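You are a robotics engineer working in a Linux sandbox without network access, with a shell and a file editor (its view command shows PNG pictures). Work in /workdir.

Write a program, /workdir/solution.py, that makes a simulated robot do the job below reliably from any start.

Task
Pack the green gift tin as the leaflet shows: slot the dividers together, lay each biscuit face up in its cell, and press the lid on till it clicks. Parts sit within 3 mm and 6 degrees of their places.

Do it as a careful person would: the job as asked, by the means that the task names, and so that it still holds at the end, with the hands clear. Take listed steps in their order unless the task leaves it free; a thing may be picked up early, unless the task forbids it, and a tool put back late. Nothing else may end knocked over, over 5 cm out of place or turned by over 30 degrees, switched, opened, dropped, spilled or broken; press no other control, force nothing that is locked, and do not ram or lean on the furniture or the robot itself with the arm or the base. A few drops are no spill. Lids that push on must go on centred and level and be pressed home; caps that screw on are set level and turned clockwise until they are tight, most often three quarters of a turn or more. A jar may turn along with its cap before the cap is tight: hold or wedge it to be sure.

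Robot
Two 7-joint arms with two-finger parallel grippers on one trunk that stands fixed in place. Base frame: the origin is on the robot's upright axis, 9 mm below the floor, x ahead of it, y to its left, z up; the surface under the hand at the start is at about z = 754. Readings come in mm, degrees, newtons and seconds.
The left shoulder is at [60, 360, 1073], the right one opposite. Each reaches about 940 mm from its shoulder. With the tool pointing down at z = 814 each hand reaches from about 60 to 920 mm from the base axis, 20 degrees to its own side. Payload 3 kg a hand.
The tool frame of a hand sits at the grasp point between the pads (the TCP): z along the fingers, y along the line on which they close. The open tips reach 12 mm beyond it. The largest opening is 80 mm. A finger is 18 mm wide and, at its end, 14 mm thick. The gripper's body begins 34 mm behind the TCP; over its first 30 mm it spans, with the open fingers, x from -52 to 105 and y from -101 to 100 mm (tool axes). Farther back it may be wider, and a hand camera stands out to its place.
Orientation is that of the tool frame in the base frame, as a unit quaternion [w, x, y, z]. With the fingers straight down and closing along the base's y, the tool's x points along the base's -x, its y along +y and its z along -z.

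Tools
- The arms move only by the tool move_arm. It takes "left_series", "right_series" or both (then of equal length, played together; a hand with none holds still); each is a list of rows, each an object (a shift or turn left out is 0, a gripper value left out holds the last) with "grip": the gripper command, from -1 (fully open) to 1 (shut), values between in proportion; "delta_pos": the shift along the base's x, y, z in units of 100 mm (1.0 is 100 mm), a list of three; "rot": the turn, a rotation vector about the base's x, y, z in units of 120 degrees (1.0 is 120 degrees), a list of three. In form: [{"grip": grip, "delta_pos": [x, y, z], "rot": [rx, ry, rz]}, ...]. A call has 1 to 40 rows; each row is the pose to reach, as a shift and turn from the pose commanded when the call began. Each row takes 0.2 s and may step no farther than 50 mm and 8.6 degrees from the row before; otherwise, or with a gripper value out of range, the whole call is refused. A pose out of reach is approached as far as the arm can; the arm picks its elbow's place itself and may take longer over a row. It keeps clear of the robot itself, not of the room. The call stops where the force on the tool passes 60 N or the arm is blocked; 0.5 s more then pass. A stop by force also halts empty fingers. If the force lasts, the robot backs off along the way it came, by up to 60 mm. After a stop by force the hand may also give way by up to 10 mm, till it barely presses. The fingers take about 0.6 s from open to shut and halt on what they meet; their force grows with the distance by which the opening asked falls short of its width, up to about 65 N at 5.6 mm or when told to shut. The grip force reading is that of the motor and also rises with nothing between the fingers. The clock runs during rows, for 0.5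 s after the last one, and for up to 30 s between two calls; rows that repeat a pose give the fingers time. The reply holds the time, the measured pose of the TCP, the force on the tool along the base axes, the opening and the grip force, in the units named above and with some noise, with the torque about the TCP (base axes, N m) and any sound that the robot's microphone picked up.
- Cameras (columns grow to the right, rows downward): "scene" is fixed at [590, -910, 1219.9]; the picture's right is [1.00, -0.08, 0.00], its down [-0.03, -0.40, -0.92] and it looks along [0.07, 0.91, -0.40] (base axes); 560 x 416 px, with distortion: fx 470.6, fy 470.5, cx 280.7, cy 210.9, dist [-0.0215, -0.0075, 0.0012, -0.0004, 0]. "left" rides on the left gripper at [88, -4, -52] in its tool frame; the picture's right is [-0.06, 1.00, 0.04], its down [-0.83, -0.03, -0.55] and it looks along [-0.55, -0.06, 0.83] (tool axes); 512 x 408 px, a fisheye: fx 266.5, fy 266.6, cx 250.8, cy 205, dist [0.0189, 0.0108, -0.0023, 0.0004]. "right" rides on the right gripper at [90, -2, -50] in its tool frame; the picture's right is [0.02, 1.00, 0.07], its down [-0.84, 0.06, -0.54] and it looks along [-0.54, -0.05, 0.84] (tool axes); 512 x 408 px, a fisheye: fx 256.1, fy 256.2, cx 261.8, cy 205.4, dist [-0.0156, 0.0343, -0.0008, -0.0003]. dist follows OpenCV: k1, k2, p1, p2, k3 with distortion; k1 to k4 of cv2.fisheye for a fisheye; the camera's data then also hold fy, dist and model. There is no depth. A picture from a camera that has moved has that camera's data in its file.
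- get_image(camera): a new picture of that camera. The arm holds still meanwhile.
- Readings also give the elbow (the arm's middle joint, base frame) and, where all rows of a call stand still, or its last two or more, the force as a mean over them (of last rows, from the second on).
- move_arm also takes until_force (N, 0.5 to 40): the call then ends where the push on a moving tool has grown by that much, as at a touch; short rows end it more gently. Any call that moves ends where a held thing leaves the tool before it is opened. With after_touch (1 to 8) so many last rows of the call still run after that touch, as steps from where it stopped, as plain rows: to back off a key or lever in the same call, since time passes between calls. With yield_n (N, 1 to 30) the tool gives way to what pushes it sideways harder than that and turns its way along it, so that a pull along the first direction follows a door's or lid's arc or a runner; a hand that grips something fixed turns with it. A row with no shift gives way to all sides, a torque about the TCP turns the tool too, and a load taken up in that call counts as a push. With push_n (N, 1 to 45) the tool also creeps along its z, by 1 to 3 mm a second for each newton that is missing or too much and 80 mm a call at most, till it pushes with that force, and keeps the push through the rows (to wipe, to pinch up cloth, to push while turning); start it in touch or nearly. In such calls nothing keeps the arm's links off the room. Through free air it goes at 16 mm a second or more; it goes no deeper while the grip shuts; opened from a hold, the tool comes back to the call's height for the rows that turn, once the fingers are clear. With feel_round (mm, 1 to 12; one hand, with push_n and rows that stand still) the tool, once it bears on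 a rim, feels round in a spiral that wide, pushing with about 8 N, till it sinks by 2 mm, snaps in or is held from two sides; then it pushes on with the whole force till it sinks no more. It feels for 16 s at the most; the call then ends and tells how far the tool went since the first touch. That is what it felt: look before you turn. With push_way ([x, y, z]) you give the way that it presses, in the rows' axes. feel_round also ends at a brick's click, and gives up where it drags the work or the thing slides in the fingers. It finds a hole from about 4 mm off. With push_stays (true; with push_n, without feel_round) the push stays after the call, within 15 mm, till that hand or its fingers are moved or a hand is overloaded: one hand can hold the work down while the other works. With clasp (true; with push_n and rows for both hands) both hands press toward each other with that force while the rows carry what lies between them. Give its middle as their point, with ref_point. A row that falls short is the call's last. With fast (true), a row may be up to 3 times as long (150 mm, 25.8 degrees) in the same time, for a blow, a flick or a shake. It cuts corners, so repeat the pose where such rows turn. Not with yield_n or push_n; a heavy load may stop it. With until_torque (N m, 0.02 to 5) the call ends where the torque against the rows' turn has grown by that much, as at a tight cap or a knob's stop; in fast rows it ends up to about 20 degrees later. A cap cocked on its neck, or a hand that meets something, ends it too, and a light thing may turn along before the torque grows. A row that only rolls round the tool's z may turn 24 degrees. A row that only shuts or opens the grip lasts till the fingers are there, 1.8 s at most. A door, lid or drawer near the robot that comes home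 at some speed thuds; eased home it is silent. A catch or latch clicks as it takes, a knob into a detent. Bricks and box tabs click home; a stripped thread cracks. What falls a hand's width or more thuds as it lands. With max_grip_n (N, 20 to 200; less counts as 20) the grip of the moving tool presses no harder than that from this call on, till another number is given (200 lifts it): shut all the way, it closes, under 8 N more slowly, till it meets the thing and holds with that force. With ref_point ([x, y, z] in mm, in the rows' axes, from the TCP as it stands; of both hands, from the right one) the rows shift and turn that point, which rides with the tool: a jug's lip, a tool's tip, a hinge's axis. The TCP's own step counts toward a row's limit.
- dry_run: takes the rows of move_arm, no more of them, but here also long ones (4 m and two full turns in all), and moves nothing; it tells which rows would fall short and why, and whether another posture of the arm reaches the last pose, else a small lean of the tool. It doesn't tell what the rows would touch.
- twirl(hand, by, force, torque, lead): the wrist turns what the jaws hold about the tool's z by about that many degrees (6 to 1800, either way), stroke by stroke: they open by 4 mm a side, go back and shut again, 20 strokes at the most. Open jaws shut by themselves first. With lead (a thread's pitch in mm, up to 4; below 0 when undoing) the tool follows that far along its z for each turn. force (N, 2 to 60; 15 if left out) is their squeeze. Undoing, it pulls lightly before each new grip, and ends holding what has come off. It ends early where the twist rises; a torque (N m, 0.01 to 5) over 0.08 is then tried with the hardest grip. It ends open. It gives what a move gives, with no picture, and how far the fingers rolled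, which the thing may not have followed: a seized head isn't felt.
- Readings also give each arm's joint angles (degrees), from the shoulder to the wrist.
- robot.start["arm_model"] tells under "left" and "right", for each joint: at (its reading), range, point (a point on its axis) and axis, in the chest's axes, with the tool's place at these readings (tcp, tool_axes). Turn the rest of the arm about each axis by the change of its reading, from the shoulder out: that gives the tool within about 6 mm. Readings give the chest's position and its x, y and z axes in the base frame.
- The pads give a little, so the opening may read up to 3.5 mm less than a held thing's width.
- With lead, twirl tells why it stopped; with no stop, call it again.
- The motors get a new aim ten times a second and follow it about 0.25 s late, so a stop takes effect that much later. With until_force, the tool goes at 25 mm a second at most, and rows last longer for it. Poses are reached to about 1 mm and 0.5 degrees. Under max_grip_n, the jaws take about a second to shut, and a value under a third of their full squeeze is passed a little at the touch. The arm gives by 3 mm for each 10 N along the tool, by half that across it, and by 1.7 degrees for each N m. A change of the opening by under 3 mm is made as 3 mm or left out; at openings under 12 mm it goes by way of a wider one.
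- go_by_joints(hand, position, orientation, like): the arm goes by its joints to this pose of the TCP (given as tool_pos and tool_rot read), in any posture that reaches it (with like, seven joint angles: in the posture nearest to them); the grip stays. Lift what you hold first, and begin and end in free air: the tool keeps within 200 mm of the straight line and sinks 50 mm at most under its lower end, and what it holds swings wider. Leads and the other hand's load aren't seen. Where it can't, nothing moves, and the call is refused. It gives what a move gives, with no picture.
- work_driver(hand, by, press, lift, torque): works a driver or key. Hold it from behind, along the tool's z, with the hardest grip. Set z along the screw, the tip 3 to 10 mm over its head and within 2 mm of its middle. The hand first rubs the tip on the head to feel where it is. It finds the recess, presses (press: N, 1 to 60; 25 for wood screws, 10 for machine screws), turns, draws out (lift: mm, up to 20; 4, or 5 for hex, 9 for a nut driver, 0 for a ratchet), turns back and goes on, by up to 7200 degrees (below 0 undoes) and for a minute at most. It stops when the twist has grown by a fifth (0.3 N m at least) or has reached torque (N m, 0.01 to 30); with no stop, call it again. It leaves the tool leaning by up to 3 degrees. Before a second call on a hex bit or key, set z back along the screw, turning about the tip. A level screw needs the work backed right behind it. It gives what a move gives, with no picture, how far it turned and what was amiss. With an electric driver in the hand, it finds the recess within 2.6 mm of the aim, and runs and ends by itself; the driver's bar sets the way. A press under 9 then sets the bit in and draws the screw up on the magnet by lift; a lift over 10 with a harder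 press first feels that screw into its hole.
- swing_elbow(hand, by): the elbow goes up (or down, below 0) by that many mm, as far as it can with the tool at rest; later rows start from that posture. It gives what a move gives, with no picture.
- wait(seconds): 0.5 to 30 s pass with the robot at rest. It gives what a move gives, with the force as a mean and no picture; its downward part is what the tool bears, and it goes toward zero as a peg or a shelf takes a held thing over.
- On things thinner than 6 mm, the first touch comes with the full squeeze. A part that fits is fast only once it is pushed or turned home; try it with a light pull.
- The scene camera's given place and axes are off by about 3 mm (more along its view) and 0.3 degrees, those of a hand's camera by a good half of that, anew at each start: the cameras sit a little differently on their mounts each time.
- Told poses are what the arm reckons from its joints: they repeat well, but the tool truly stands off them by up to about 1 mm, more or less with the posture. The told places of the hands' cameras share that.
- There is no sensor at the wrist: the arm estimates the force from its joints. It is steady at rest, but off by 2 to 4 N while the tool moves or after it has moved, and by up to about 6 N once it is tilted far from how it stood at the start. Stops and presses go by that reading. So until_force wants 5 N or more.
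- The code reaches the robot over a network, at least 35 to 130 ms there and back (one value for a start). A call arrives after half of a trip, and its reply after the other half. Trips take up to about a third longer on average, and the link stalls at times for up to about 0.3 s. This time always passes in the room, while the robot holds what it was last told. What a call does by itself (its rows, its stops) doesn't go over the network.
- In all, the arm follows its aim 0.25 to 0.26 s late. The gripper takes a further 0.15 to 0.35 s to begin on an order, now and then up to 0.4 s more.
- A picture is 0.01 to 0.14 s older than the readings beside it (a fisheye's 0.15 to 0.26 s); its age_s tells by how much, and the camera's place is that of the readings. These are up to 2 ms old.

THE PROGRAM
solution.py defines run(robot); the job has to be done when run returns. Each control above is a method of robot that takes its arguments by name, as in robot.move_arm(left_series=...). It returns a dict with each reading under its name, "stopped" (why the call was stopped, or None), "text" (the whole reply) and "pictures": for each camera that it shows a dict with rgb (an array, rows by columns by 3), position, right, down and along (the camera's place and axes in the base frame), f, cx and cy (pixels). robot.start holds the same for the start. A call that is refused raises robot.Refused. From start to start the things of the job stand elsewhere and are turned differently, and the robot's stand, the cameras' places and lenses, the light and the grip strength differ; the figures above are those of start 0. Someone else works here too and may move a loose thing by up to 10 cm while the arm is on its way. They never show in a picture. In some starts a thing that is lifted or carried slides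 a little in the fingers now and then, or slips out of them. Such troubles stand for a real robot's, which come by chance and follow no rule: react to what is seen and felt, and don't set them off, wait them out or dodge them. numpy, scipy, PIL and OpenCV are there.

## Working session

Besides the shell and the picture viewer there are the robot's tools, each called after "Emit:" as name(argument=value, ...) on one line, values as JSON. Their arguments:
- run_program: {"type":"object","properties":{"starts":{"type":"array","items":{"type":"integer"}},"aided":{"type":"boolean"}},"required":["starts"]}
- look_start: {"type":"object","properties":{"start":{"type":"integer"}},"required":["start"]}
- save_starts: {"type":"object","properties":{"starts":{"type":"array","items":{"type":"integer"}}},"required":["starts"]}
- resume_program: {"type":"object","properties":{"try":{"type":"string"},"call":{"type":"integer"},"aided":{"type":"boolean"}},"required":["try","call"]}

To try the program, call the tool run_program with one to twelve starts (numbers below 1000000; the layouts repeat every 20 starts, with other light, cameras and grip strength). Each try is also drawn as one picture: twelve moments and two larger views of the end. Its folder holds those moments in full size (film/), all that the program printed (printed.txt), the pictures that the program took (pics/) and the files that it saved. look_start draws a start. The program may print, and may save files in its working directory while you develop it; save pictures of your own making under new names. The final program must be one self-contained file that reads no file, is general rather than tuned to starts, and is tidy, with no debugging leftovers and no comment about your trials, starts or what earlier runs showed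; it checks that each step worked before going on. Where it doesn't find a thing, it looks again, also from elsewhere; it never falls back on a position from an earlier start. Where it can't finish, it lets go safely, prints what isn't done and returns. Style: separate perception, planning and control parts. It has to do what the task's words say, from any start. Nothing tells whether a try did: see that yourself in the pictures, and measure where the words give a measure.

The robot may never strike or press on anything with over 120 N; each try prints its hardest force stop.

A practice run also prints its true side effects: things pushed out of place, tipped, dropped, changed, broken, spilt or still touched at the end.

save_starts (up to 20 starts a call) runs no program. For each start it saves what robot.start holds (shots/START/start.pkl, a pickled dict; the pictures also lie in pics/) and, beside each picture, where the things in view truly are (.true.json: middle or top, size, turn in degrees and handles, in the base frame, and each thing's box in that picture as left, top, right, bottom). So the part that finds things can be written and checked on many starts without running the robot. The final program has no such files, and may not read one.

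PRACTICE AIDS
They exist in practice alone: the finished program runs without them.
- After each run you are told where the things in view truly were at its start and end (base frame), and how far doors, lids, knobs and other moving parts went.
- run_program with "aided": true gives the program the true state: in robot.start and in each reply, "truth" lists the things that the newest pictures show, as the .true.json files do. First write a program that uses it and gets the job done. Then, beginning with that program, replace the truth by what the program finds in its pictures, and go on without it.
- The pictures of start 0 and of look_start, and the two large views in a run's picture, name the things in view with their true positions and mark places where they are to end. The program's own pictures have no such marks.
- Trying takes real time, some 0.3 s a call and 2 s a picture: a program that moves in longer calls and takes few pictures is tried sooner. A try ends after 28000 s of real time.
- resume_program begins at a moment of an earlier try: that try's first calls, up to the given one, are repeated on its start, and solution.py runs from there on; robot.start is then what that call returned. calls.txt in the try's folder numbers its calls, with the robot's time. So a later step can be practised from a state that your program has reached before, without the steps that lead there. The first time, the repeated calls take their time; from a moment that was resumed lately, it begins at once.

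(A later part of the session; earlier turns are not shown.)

View /workdir/view/m_scene0.png

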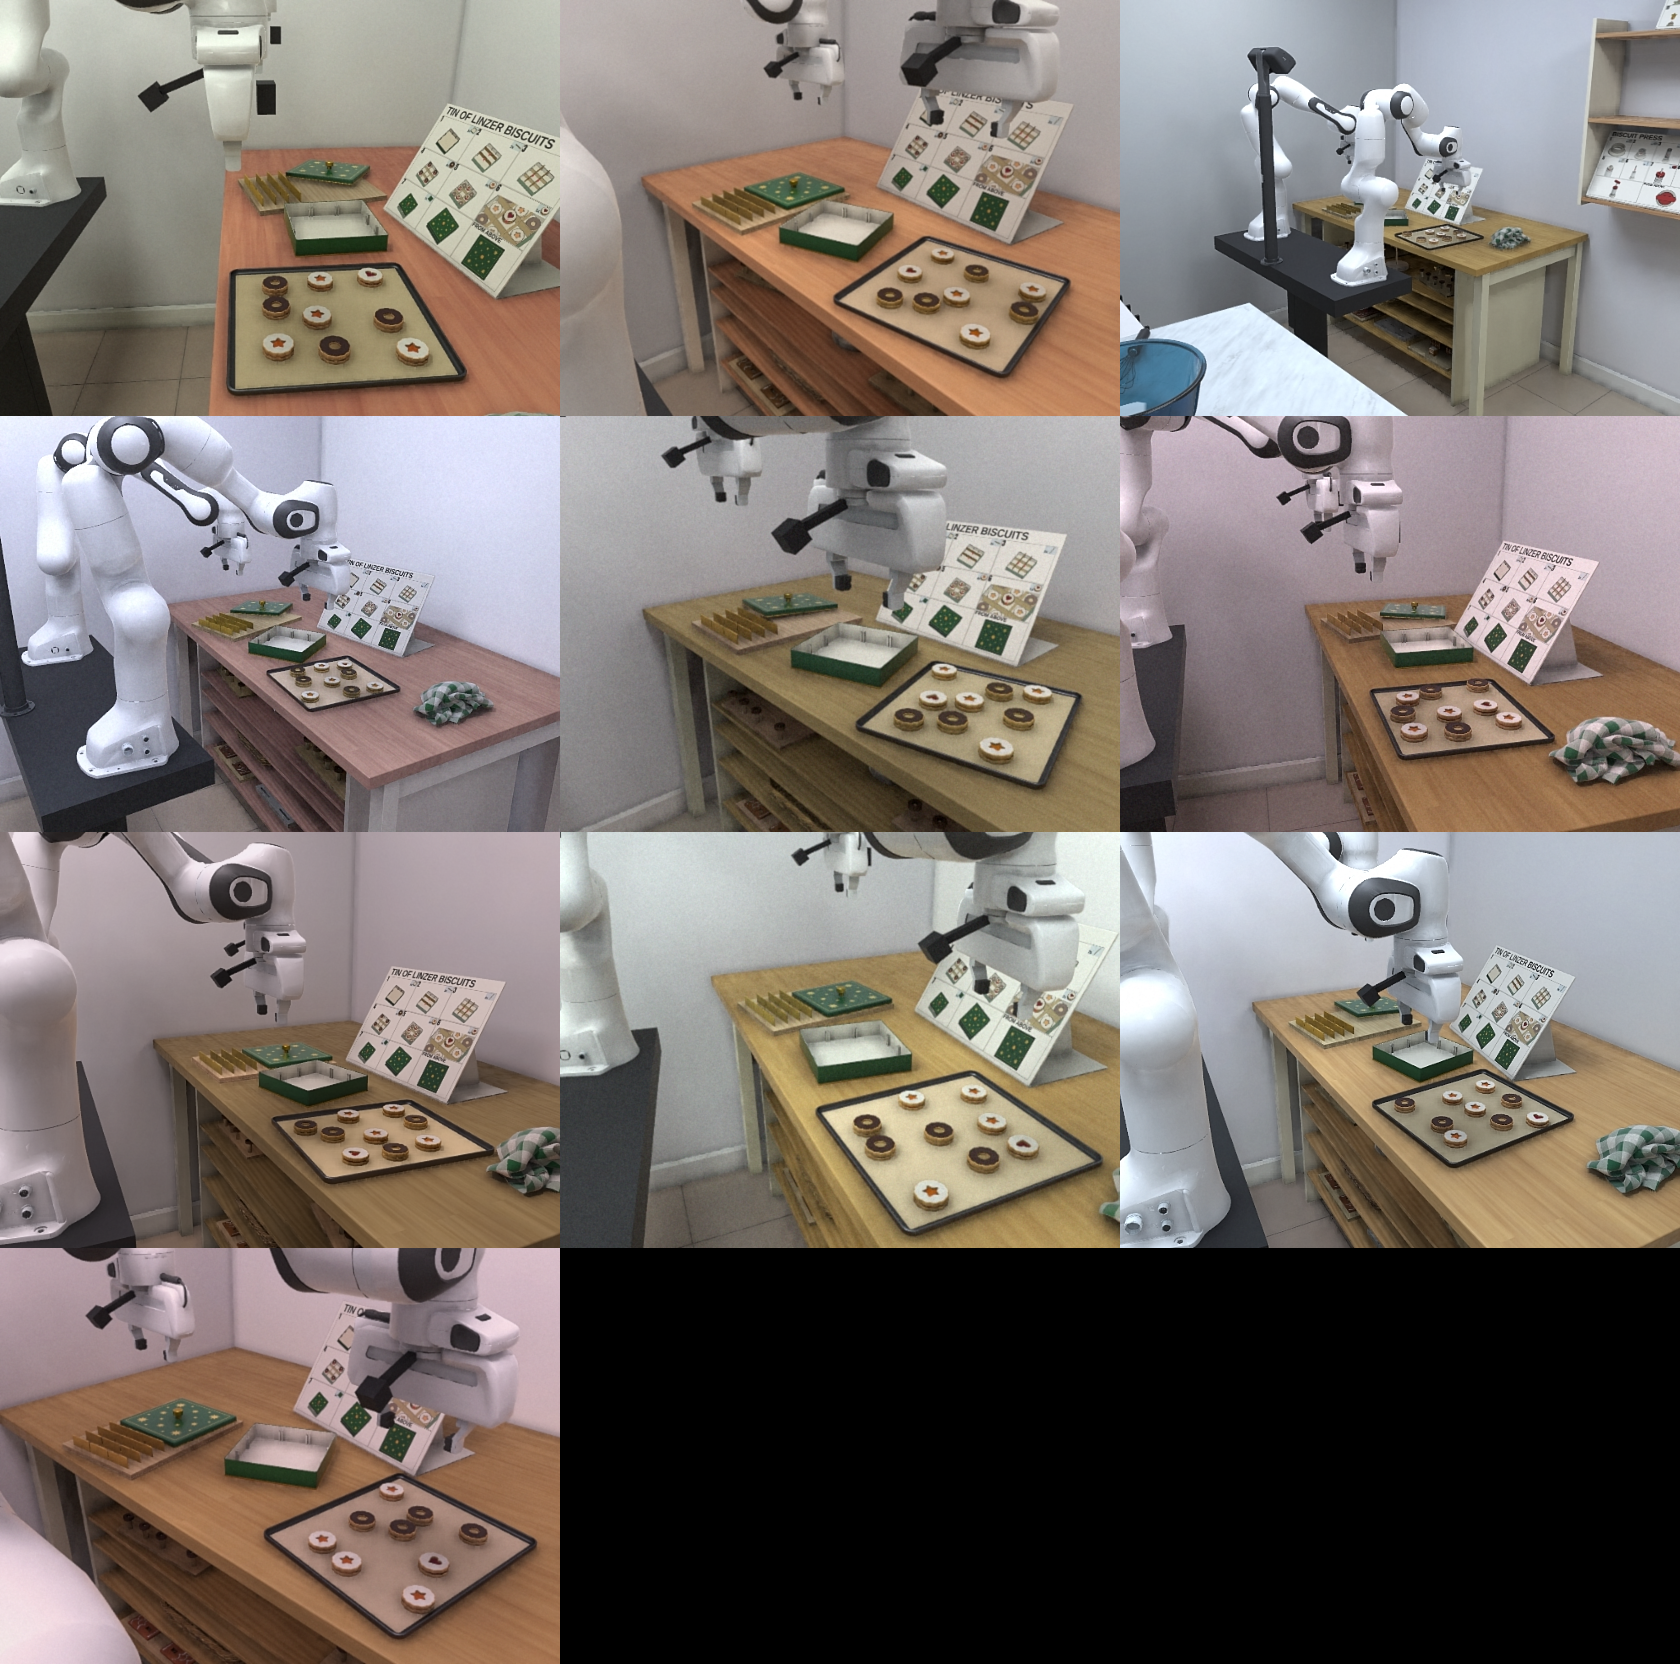

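View /workdir/view/m_scene1.png

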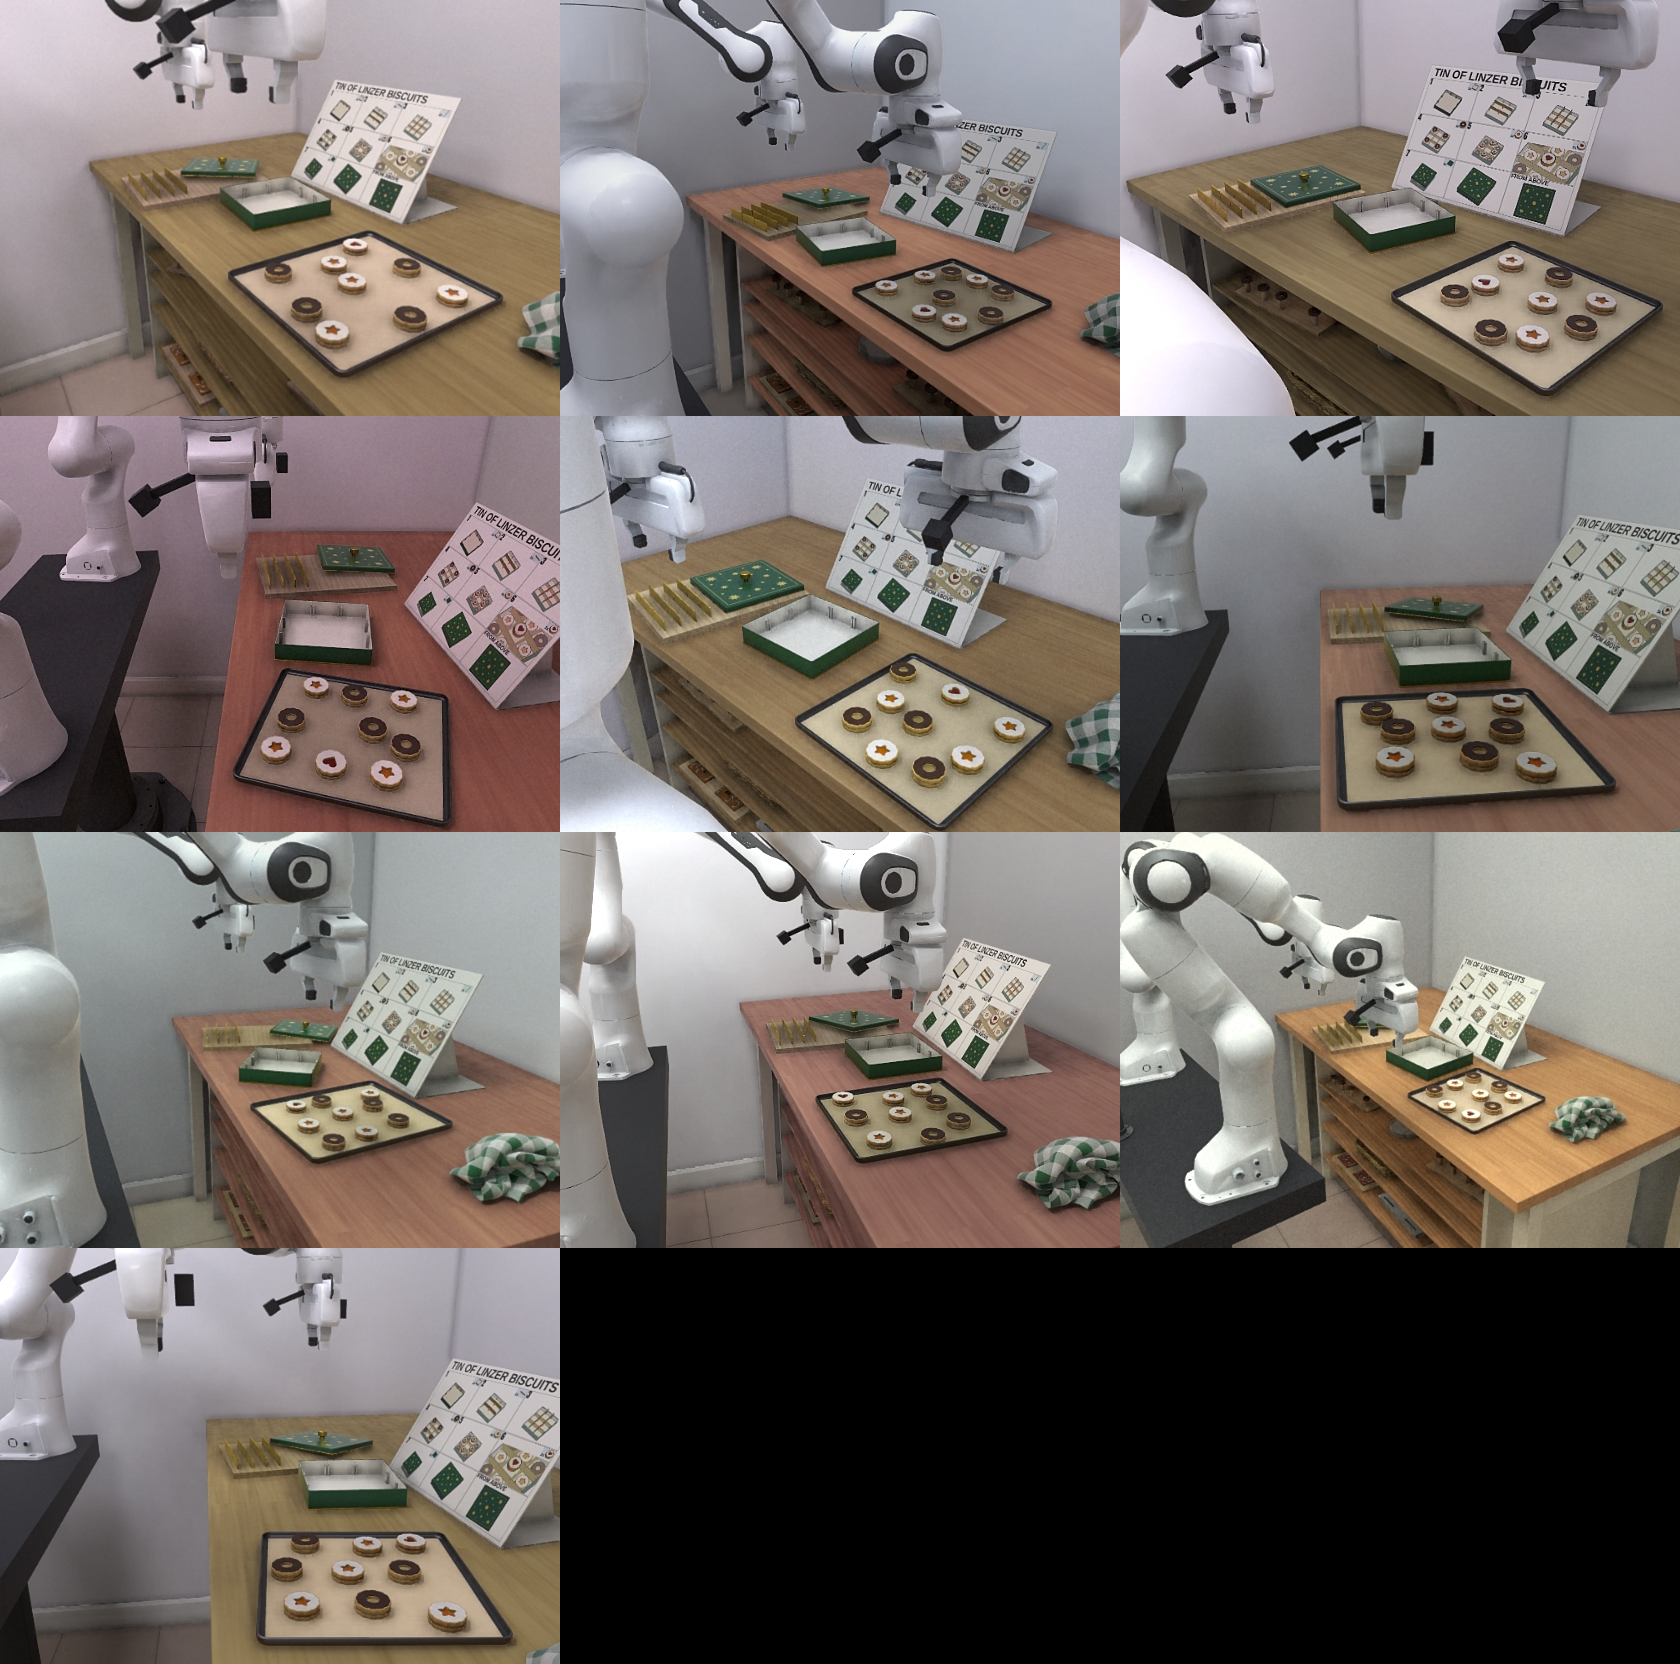

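View /workdir/view/m_left0.png

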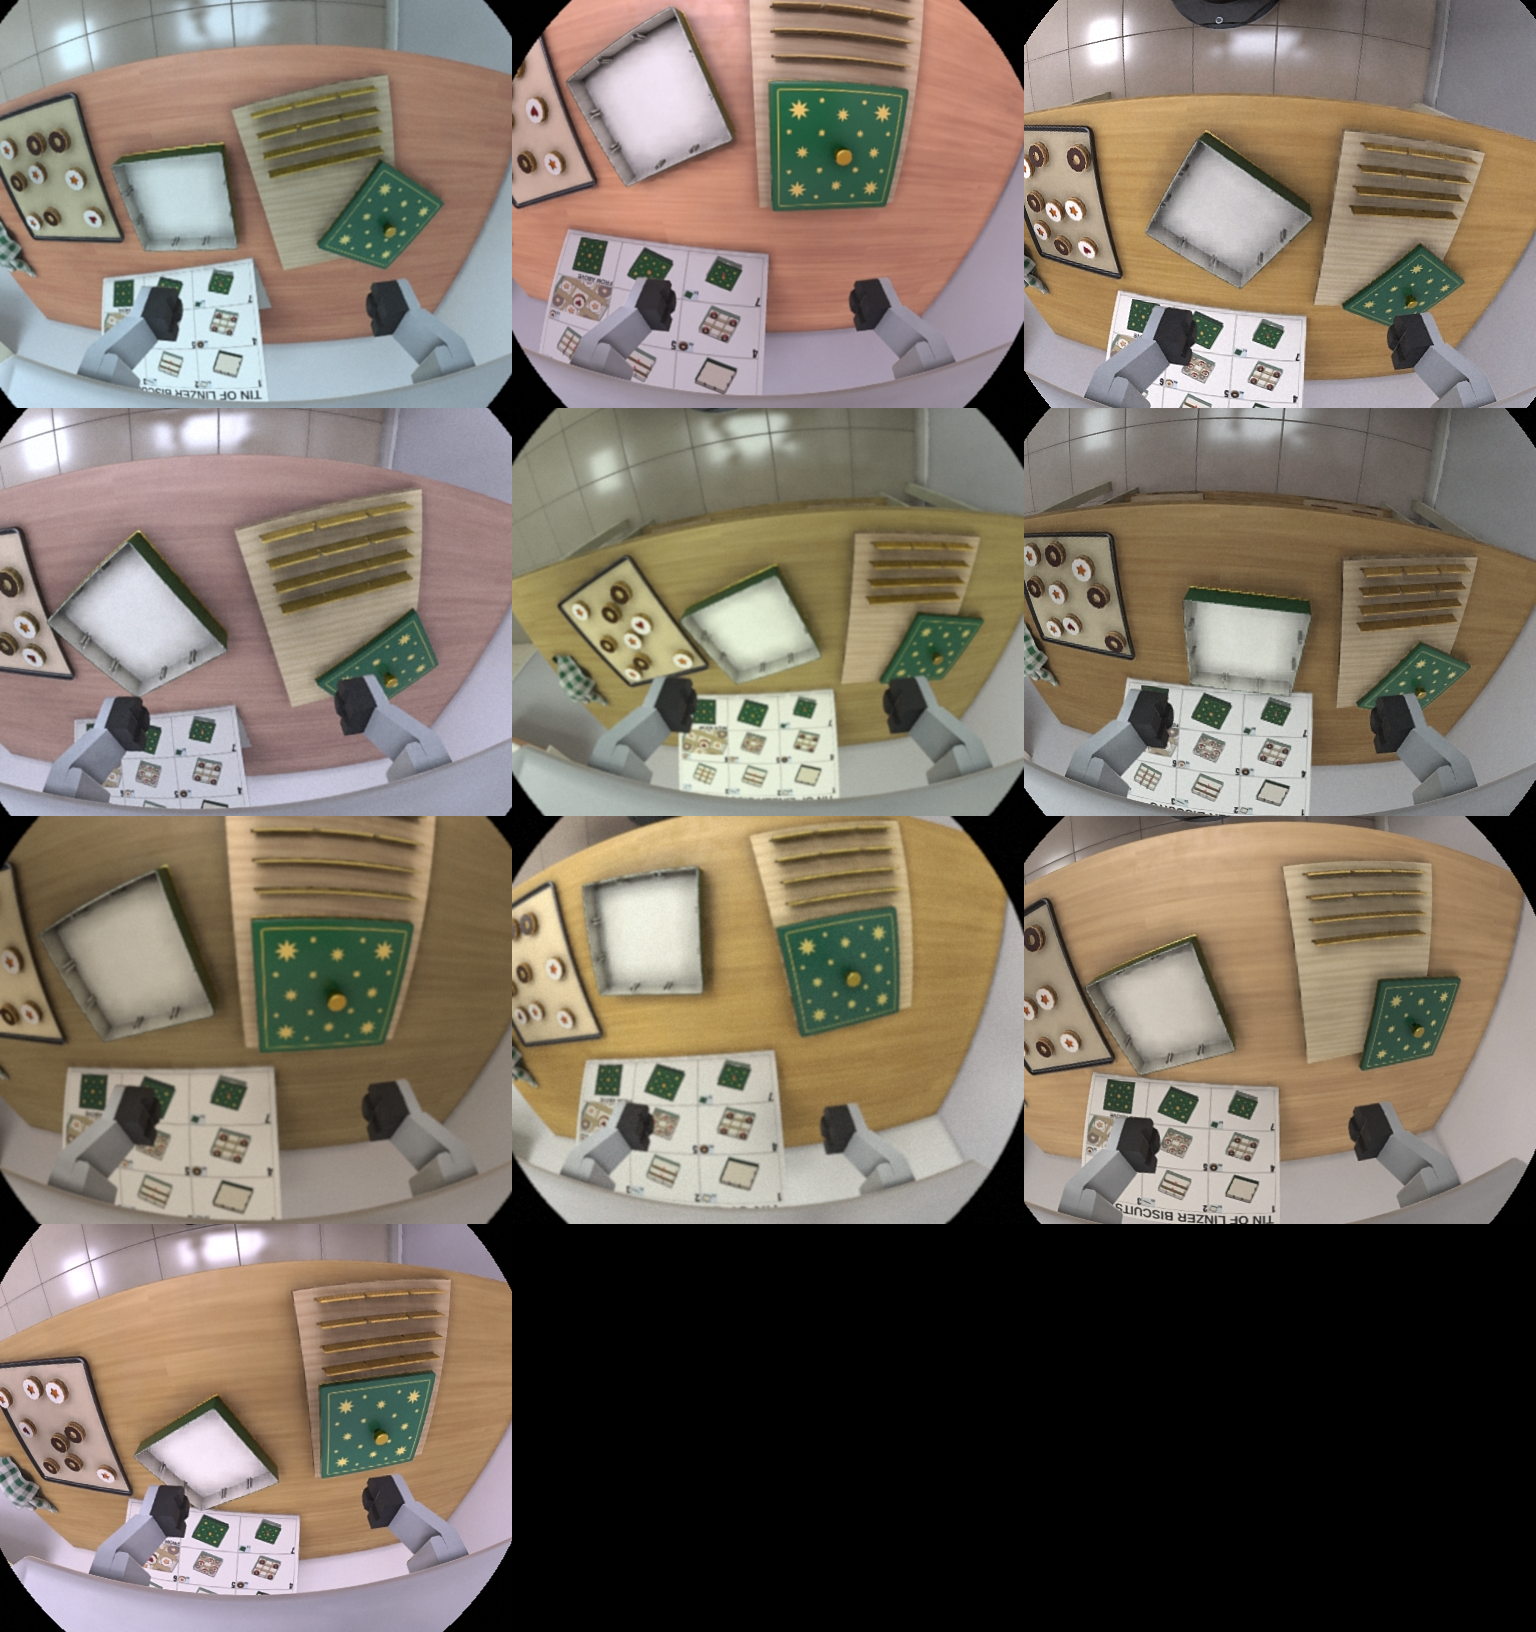

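```bash
cd /workdir && cat > dev/base.py <<'E'
import numpy as np, cv2, pickle
from scipy.spatial.transform import Rotation as Rot

DOWN = np.diag([-1.0, 1.0, -1.0])
def rz(d): return Rot.from_euler('z', d, degrees=True).as_matrix()
def ry(d): return Rot.from_euler('y', d, degrees=True).as_matrix()
def rx(d): return Rot.from_euler('x', d, degrees=True).as_matrix()
def quat_mat(q): return Rot.from_quat([q[1], q[2], q[3], q[0]]).as_matrix()
LOG=[]
class Arm:
    def __init__(s, robot, side):
        s.robot, s.side = robot, side
        s.take(robot.start); s.cp, s.cR = s.p.copy(), s.R.copy()
        pic = robot.start['pictures'].get(side) or robot.get_image(camera=side)['pictures'][side]
        s.cam_p = s.R.T @ (pic['position'] - s.p)
        s.cam_R = s.R.T @ np.array([pic['right'], pic['down'], pic['along']]).T
        s.g = -1
    def take(s, r):
        s.r = r
        s.p = np.array(r[s.side+'_tool_pos']); s.R = quat_mat(r[s.side+'_tool_rot'])
        s.F = np.array(r[s.side+'_wrist_force']); s.w = r[s.side+'_grip_width']
    def go(s, p, R=None, step=40, grip=None, hold=1, **kw):
        R = s.cR if R is None else R
        d = np.array(p, float) - s.cp; rv = Rot.from_matrix(R @ s.cR.T).as_rotvec(degrees=True)
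        n = max(1, int(np.ceil(max(np.linalg.norm(d)/step, np.linalg.norm(rv)/8))))
        if grip is not None: s.g = grip
        rows = [dict(grip=s.g, delta_pos=list(d*t/100), rot=list(rv*t/120)) for t in list(np.arange(1, n+1)/n)+[1]*hold]
        r = s.robot.move_arm(**{s.side+'_series': rows}, **kw); s.take(r)
        if r['stopped']: print('stopped', r['stopped']); s.cp, s.cR = s.p.copy(), s.R.copy()
        else: s.cp, s.cR = np.array(p, float), R
        print(s.side, 'go', np.round(p,1), 'err', np.round(s.p-p,2), np.round(Rot.from_matrix(s.R@R.T).as_rotvec(degrees=True),2), 'F', s.F, 'w', s.w, r[s.side+'_grasp_force'], 't', r['time_s'], list(r.get('pictures',{})))
        return r
    def look_at(s, target, R, dist, up=12):
        a = np.radians(up)
        ray = R @ s.cam_R @ np.array([0, -np.sin(a), np.cos(a)])
        return s.go(np.array(target) - ray*dist - R @ s.cam_p, R)
    def snap(s, name):
        r = s.robot.get_image(camera=s.side); s.take(r)
        LOG.append((name, r)); pickle.dump(LOG, open('log.pkl','wb'))
        return r
E
cat > dev/ex1.py <<'E'
def run(robot):
    T = robot.start['truth']; print(type(T))
    T = T['things'] if isinstance(T, dict) else T
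    get = lambda n: [t for t in T if n in t['name']]
    L, R = Arm(robot,'left'), Arm(robot,'right')
    tin = np.array(get('green gift')[0]['centre'])
    R.go([450,-450,1100])
    leaf = tin + [270, 0, 110]
    r=L.look_at(leaf, ry(-35)@DOWN, 330); print(r['text']); print(L.snap('leaf')['text'])
    for dz,dx in ((60,40),(-40,-30)):
      for dy in (100,0,-100):
        L.look_at(leaf+[dx,dy,dz], ry(-35)@DOWN, 200); L.snap('leaf')
    L.go([600,100,1050], DOWN)
    L.look_at(tin, DOWN, 250); L.snap('tin')
    L.look_at(tin, DOWN, 170); L.snap('tin')
    L.look_at(tin+[90,0,0], DOWN, 130); L.snap('tin')
    L.go([600,100,1000], DOWN)
    d = np.mean([t['centre'] for t in get('card div')],0)
    L.look_at(d, DOWN, 200); L.snap('div')
    L.look_at(d, ry(-25)@DOWN, 150); L.snap('div')
    L.look_at(d, DOWN, 130); L.snap('div')
    L.go(L.cp+[0,0,80])
    lid = np.array(get('lid')[0]['centre'])
    L.look_at(lid, DOWN, 220); L.snap('lid')
    L.look_at(lid, ry(-30)@DOWN, 170); L.snap('lid')
    b = np.array(get('rasp')[0]['centre'])
    R.look_at(b, DOWN, 130); R.snap('b')
    R.look_at(b, ry(-35)@DOWN, 120); R.snap('b')
E
cat dev/base.py dev/ex1.py > solution.py
```

```text
(no output)
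```

Emit:
run_program(starts=[0], aided=true)

```text
start 0: the program crashed; ended at 4 s after 3 calls; force stops 0; side effects: none; picture: runs/003_start0/film.png
truly, at the start (base frame, mm): green gift tin middle [783.0, 23.0, 774.0], turned -88.0 degrees; card divider middle [614.0, 252.0, 775.0], turned 103.0 degrees; card divider middle [646.0, 259.0, 775.0], turned 103.0 degrees; card divider middle [679.0, 267.0, 775.0], turned 103.0 degrees; card divider middle [711.0, 274.0, 775.0], turned 103.0 degrees; chocolate sandwich biscuit middle [641.0, -197.0, 766.0], turned 61.0 degrees; chocolate sandwich biscuit middle [638.0, -264.0, 766.0], turned -69.0 degrees; chocolate sandwich biscuit middle [714.0, -372.0, 766.0], turned 116.0 degrees; chocolate sandwich biscuit middle [813.0, -310.0, 766.0], turned 54.0 degrees; apricot sandwich biscuit middle [634.0, -359.0, 766.0], turned 69.0 degrees; apricot sandwich biscuit middle [723.0, -189.0, 766.0], turned 69.0 degrees; apricot sandwich biscuit middle [701.0, -294.0, 766.0], turned -163.0 degrees; apricot sandwich biscuit middle [826.0, -386.0, 766.0], turned -161.0 degrees; raspberry sandwich biscuit middle [816.0, -182.0, 766.0], turned -39.0 degrees; gift tin lid middle [844.0, 407.0, 783.0], turned 151.0 degrees; small baking tray middle [724.0, -285.0, 760.0], turned -90.0 degrees
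truly, at the end (base frame, mm): green gift tin middle [783.0, 23.0, 774.0], turned -88.0 degrees; card divider middle [614.0, 252.0, 775.0], turned 103.0 degrees; card divider middle [646.0, 259.0, 775.0], turned 103.0 degrees; card divider middle [679.0, 267.0, 775.0], turned 103.0 degrees; card divider middle [711.0, 274.0, 775.0], turned 103.0 degrees; chocolate sandwich biscuit middle [641.0, -197.0, 766.0], turned 61.0 degrees; chocolate sandwich biscuit middle [638.0, -264.0, 766.0], turned -69.0 degrees; chocolate sandwich biscuit middle [714.0, -372.0, 766.0], turned 116.0 degrees; chocolate sandwich biscuit middle [813.0, -310.0, 766.0], turned 54.0 degrees; apricot sandwich biscuit middle [634.0, -359.0, 766.0], turned 69.0 degrees; apricot sandwich biscuit middle [723.0, -189.0, 766.0], turned 69.0 degrees; apricot sandwich biscuit middle [701.0, -294.0, 766.0], turned -163.0 degrees; apricot sandwich biscuit middle [826.0, -386.0, 766.0], turned -161.0 degrees; raspberry sandwich biscuit middle [816.0, -182.0, 766.0], turned -39.0 degrees; gift tin lid middle [844.0, 407.0, 783.0], turned 151.0 degrees; gift tin leaflet middle [1069.0, -35.0, 883.0], turned -78.0 degrees
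<class 'list'>
right go [ 450 -450 1100] err [-0.7 -0.2 -0.6] [ 0.   -0.11 -0.11] F [ 0.3 -0.8  0.3] w 80.0 0.2 t 1.8 []
left go [ 880.9   45.3 1075.4] err [-0.28 -0.88 -0.8 ] [ 0.25  0.31 -0.04] F [ 0.9 -0.7  1.8] w 80.0 0.1 t 4.2 []
time_s: 4.2
left_tool_pos: [880.6, 44.4, 1074.6]
left_tool_rot: [0.298, 0.001, 0.954, 0.002]
left_wrist_force: [0.9, -0.7, 1.8]
left_torque: [0.19, 0.28, 0.37]
left_grip_width: 80.0
left_grasp_force: 0.1
left_joint angles: [22.7, 53.4, 0.4, 47.8, -18.0, 47.8, 31.2]
left_elbow: [338.9, 242.9, 1195.0]
right_tool_pos: [449.8, -450.4, 1099.8]
right_tool_rot: [0.0, -0.001, 1.0, 0.0]
right_wrist_force: [-0.7, -0.1, -0.1]
right_torque: [-0.06, -0.06, -0.16]
right_grip_width: 80.0
right_grasp_force: 0.0
right_joint angles: [-5.0, -27.5, -7.3, 141.8, -3.7, 65.5, -10.0]
right_elbow: [-14.1, -363.9, 1390.8]
left joints allow a turn about the tool's z of: [250.0, -90.0]
chest position: [0.1, -0.1, 1073.0]
chest axes: [[1.0, -0.0001, -0.0001], [0.0001, 1.0, 0.0], [0.0001, 0.0, 1.0]]
Traceback (most recent call last):
  File "solution.py", line 49, in run
    r=L.look_at(leaf, ry(-35)@DOWN, 330); print(r['text']); print(L.snap('leaf')['text'])
                                                                  ~~~~~~^^^^^^^^
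  File "solution.py", line 38, in snap
    r = s.robot.get_image(camera=s.side); s.take(r)
                                          ~~~~~~^^^
  File "solution.py", line 20, in take
    s.p = np.array(r[s.side+'_tool_pos']); s.R = quat_mat(r[s.side+'_tool_rot'])
                   ~^^^^^^^^^^^^^^^^^^^^
KeyError: 'left_tool_pos'
```

```bash
cd /workdir && sed -i "s/r = s.robot.get_image(camera=s.side); s.take(r)/r = s.robot.get_image(camera=s.side); r['tool']=(s.p,s.R)/" dev/base.py && sed -i 's/leaf = tin + \[270, 0, 110\]/leaf = np.array([1069,-35,883.])/' dev/ex1.py && cat dev/base.py dev/ex1.py > solution.py
```

```text
(no output)
```

Emit:
run_program(starts=[0], aided=true)

```text
start 0: the program ran to its end; ended at 48 s after 38 calls; force stops 0; side effects: none; picture: runs/004_start0/film.png
truly, at the start (base frame, mm): green gift tin middle [783.0, 23.0, 774.0], turned -88.0 degrees; card divider middle [614.0, 252.0, 775.0], turned 103.0 degrees; card divider middle [646.0, 259.0, 775.0], turned 103.0 degrees; card divider middle [679.0, 267.0, 775.0], turned 103.0 degrees; card divider middle [711.0, 274.0, 775.0], turned 103.0 degrees; chocolate sandwich biscuit middle [641.0, -197.0, 766.0], turned 61.0 degrees; chocolate sandwich biscuit middle [638.0, -264.0, 766.0], turned -69.0 degrees; chocolate sandwich biscuit middle [714.0, -372.0, 766.0], turned 116.0 degrees; chocolate sandwich biscuit middle [813.0, -310.0, 766.0], turned 54.0 degrees; apricot sandwich biscuit middle [634.0, -359.0, 766.0], turned 69.0 degrees; apricot sandwich biscuit middle [723.0, -189.0, 766.0], turned 69.0 degrees; apricot sandwich biscuit middle [701.0, -294.0, 766.0], turned -163.0 degrees; apricot sandwich biscuit middle [826.0, -386.0, 766.0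], turned -161.0 degrees; raspberry sandwich biscuit middle [816.0, -182.0, 766.0], turned -39.0 degrees; gift tin lid middle [844.0, 407.0, 783.0], turned 151.0 degrees; small baking tray middle [724.0, -285.0, 760.0], turned -90.0 degrees
truly, at the end (base frame, mm): green gift tin middle [783.0, 23.0, 774.0], turned -88.0 degrees; card divider middle [614.0, 252.0, 775.0], turned 103.0 degrees; card divider middle [646.0, 259.0, 775.0], turned 103.0 degrees; card divider middle [679.0, 267.0, 775.0], turned 103.0 degrees; card divider middle [711.0, 274.0, 775.0], turned 103.0 degrees; chocolate sandwich biscuit middle [641.0, -197.0, 766.0], turned 61.0 degrees; chocolate sandwich biscuit middle [638.0, -264.0, 766.0], turned -69.0 degrees; chocolate sandwich biscuit middle [714.0, -372.0, 766.0], turned 116.0 degrees; chocolate sandwich biscuit middle [813.0, -310.0, 766.0], turned 54.0 degrees; apricot sandwich biscuit middle [634.0, -359.0, 766.0], turned 69.0 degrees; apricot sandwich biscuit middle [723.0, -189.0, 766.0], turned 69.0 degrees; apricot sandwich biscuit middle [701.0, -294.0, 766.0], turned -163.0 degrees; apricot sandwich biscuit middle [826.0, -386.0, 766.0], turned -161.0 degrees; raspberry sandwich biscuit middle [816.0, -182.0, 766.0], turned -39.0 degrees; gift tin lid middle [844.0, 407.0, 783.0], turned 151.0 degrees; small baking tray middle [724.0, -285.0, 760.0], turned -90.0 degrees
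 [-5.0, -27.5, -7.3, 141.8, -3.7, 65.5, -10.0]
right_elbow: [-14.0, -364.1, 1390.7]
left joints allow a turn about the tool's z of: [240.0, -90.0]
chest position: [-0.1, -0.1, 1073.0]
chest axes: [[1.0, -0.0001, 0.0001], [0.0001, 1.0, 0.0], [-0.0001, 0.0, 1.0]]
taken
left go [1045.    80.  1062.6] err [-176.74  -70.17   14.07] [-0.03  3.68  0.11] F [1.4 0.3 0.9] w 80.0 0.0 t 5.8 []
left go [1045.   -20.  1062.6] err [-177.04   28.73   13.97] [-0.14  3.68  0.07] F [ 2.   0.5 -0.2] w 80.0 0.1 t 6.8 []
left go [1045.  -120.  1062.6] err [-177.14  128.03   13.77] [-0.01  3.57 -0.36] F [ 1.  -0.2  0.8] w 80.0 0.1 t 7.7 []
left go [975.   80.  962.6] err [-177.04  127.33   13.97] [-0.12  3.57 -0.4 ] F [1.5 0.1 0.8] w 80.0 0.0 t 10.3 []
left go [975.  -20.  962.6] err [-176.54  127.53   15.17] [-0.12  3.57 -0.4 ] F [-0.4 -1.3  1.9] w 80.0 0.0 t 12.6 []
left go [ 975.  -120.   962.6] err [-177.14  128.13   14.27] [-0.12  3.57 -0.4 ] F [ 0.1 -0.8  1.7] w 80.0 0.0 t 14.9 []
left go [ 600  100 1050] err [-176.8  127.8   13.9] [-0.23  3.44  0.11] F [-0.7 -0.2  1.3] w 80.0 0.0 t 19.0 []
left go [781.   40.8 955.2] err [-177.08  127.92   14.45] [-0.23  3.44  0.11] F [-1.7 -1.5  1.6] w 80.0 0.0 t 21.8 []
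left go [810.2  36.3 880.8] err [-177.17  128.02   13.9 ] [-0.23  3.44  0.11] F [-0.4 -2.3  0.9] w 80.0 0.1 t 23.3 []
left go [914.8  34.  843.6] err [-177.37  127.87   14.08] [-0.11  3.55  0.11] F [-1.8 -0.2 -0.6] w 80.0 0.0 t 24.8 []
left go [ 600  100 1000] err [-176.2  127.5   14.2] [-0.23  3.32  0.11] F [-0.2 -1.1  1.2] w 80.0 0.1 t 28.3 []
left go [678.7 278.  909.7] err [-177.02  127.73   13.92] [-0.23  3.55  0.11] F [-0.3 -1.7  0.5] w 80.0 0.1 t 30.3 []
left go [656.5 275.2 869.5] err [-177.16  127.64   13.48] [-0.2   3.44 -0.16] F [ 0.3 -1.5  1.3] w 80.0 0.0 t 34.2 []
left go [704.3 274.  844.6] err [-177.47  127.57   13.68] [-0.23  3.55  0.  ] F [ 0.3 -2.2  0.3] w 80.0 0.2 t 36.7 []
left go [704.3 274.  924.6] err [-177.37  127.87   13.78] [-0.34  3.55  0.  ] F [-0.5 -0.5  2.1] w 80.0 0.0 t 38.0 []
left go [852.9 423.1 936.3] err [-177.73  127.9    13.93] [-0.34  3.55 -0.11] F [-1.5 -1.9 -0.6] w 80.0 0.1 t 40.0 []
left go [814.1 420.3 889.1] err [-177.43  128.22   14.12] [ 0.06  3.4  -0.22] F [ 1.5 -0.5  2.7] w 80.0 0.1 t 41.8 []
right go [ 859.7 -173.1  837.3] err [-12.57  -8.38   7.66] [0.   0.   0.11] F [-0.8 -0.1 -1. ] w 80.0 0.0 t 45.5 []
right go [ 819.1 -173.7  843.9] err [-12.32  -8.11   7.71] [ 0.07  0.2  -0.22] F [ 0.   0.  -0.8] w 80.0 0.1 t 47.7 []
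```

```bash
cd /workdir && ls runs/004_start0 runs/004_start0/pics | head -30; cat runs/004_start0/calls.txt | head -8; cat > dev/sheet.py <<'E'
import sys, pickle, numpy as np, cv2
def sheet(ims, out, cols=3, z=1):
    ims=[cv2.resize(i,None,fx=z,fy=z,interpolation=cv2.INTER_CUBIC) if z!=1 else i for i in ims]
    H=max(i.shape[0] for i in ims); W=max(i.shape[1] for i in ims)
    ims=[cv2.copyMakeBorder(i,0,H-i.shape[0],0,W-i.shape[1],cv2.BORDER_CONSTANT) for i in ims]
    while len(ims)%cols: ims.append(ims[0]*0)
    cv2.imwrite(out, np.vstack([np.hstack(ims[k:k+cols]) for k in range(0,len(ims),cols)])[...,::-1])
if __name__=='__main__':
    log=pickle.load(open(sys.argv[1]+'/log.pkl','rb'))
    idx=eval(sys.argv[2])
    sheet([list(log[i][1]['pictures'].values())[0]['rgb'][::-1,::-1].copy() for i in idx],'view/s.png',int(sys.argv[3]),float(sys.argv[4]))
E
python3 dev/sheet.py runs/004_start0 "[1]" 1 3; python3 -c "
import pickle
l=pickle.load(open('runs/004_start0/log.pkl','rb'))
r=l[1][1]; print(r.keys()); print([t for t in r['truth'] if 'leaf' in t['name'] or 'board' in t['name']])"
```

```text
runs/004_start0:
calls.txt
film
film.png
log.pkl
pics
printed.txt
solution.py

runs/004_start0/pics:
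000_left.json
000_left.png
000_right.json
000_right.png
000_scene.json
000_scene.png
003_left.json
003_left.png
006_left.json
006_left.png
008_left.json
008_left.png
010_left.json
010_left.png
012_left.json
012_left.png
015_left.json
015_left.png
017_left.json
017_left.png
1 1.8 s move_arm
2 4.5 s move_arm
3 4.7 s get_image
4 5.8 s move_arm
5 6.0 s get_image
6 6.8 s move_arm
7 6.9 s get_image
8 7.7 s move_arm
dict_keys(['stopped', 'text', 'taken', 'truth', 'pictures', 'tool'])
[{'name': 'gift tin leaflet', 'centre': [1069.0, -35.0, 883.0], 'size': [409.0, 188.0, 258.0], 'yaw': -78.0, 'tilt': 0, 'foot_top_z': [754.0, 1013.0]}]
```

View /workdir/view/s.png

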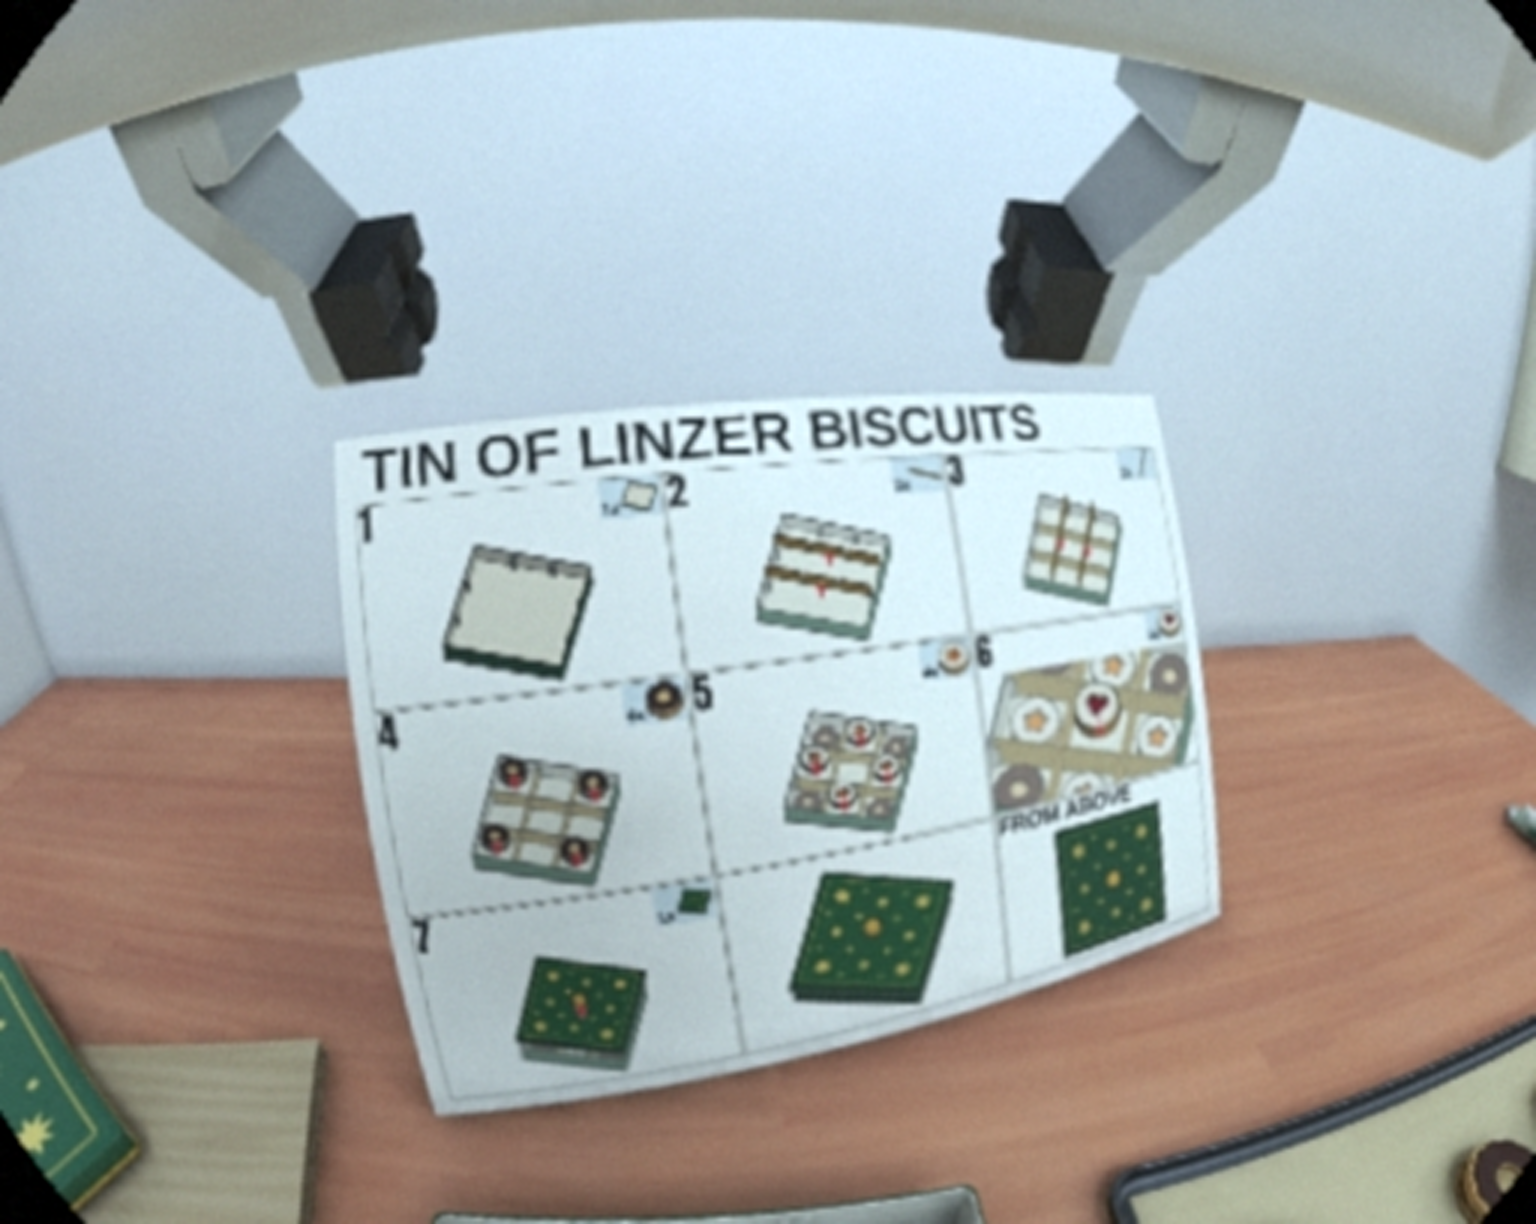

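```bash
cd /workdir && python3 - <<'E'
s=open('dev/base.py').read()
s=s.replace("d = np.array(p, float) - s.cp; rv = Rot.from_matrix(R @ s.cR.T)","d = np.array(p, float) - s.p; rv = Rot.from_matrix(R @ s.R.T)")
s=s.replace(", list(r.get('pictures',{})))", ")").replace("        print(s.side, 'go'","        if VERB: print(s.side, 'go'").replace("LOG=[]","LOG=[]; VERB=False")
open('dev/base.py','w').write(s)
E
cat > dev/ex1.py <<'E'
def run(robot):
    T = robot.start['truth']
    get = lambda n: [t for t in T if n in t['name']]
    L, R = Arm(robot,'left'), Arm(robot,'right')
    tin = np.array(get('green gift')[0]['centre'])
    R.go([450,-450,1100])
    L.go([620,150,1080], ry(-35)@DOWN)
    lf=[t for t in L.snap('leaf')['truth'] if 'leaf' in t['name']][0]; print(lf)
    leaf=np.array(lf['centre']); Z=rz(lf['yaw']+90)
    for dx,dy,dz in ((0,-125,0),(0,0,0),(50,0,70),(50,-125,70)):
        L.look_at(leaf+Z@[dx,dy,dz], Z@ry(-10)@DOWN, 120,up=0); L.snap('leaf')
    L.go([600,100,1050], DOWN)
    L.look_at(tin, DOWN, 250); L.snap('tin')
    L.look_at(tin, DOWN, 170,up=25); L.snap('tin')
    L.go(tin+[75,30,40]); L.snap('tin')
    L.go(tin+[150,30,40]); L.snap('tin')
    L.go([600,100,1000], DOWN)
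    d = np.mean([t['centre'] for t in get('card div')],0)
    L.look_at(d, DOWN, 200); L.snap('div')
    L.look_at(d, ry(-20)@DOWN, 150); L.snap('div')
    L.look_at(d, DOWN, 120,up=30); L.snap('div')
    L.go(L.cp+[0,0,80])
    lid = np.array(get('lid')[0]['centre'])
    L.look_at(lid, DOWN, 200,up=25); L.snap('lid')
    L.look_at(lid, ry(-25)@DOWN, 130,up=0); L.snap('lid')
    b = np.array(get('rasp')[0]['centre'])
    R.look_at(b, DOWN, 130); R.snap('b')
    R.look_at(b, ry(-30)@DOWN, 110,up=0); R.snap('b')
    R.go(R.p+[0,0,100],DOWN,grip=1,hold=5); R.snap('shut'); print(R.r['text'])
    # look at the right fingers from the left camera
    R.go([520,-60,1000], DOWN, grip=-0.15, hold=5)
    L.go([520,250,1000],DOWN)
    L.look_at([520,-60,1000], rz(-90)@ry(-45)@DOWN, 230, up=-10); L.snap('fing')
    R.go([520,-60,1000], rz(90)@DOWN); L.snap('fing')
    print(R.p,R.R,R.w)
E
cat dev/base.py dev/ex1.py > solution.py
```

```text
(no output)
```

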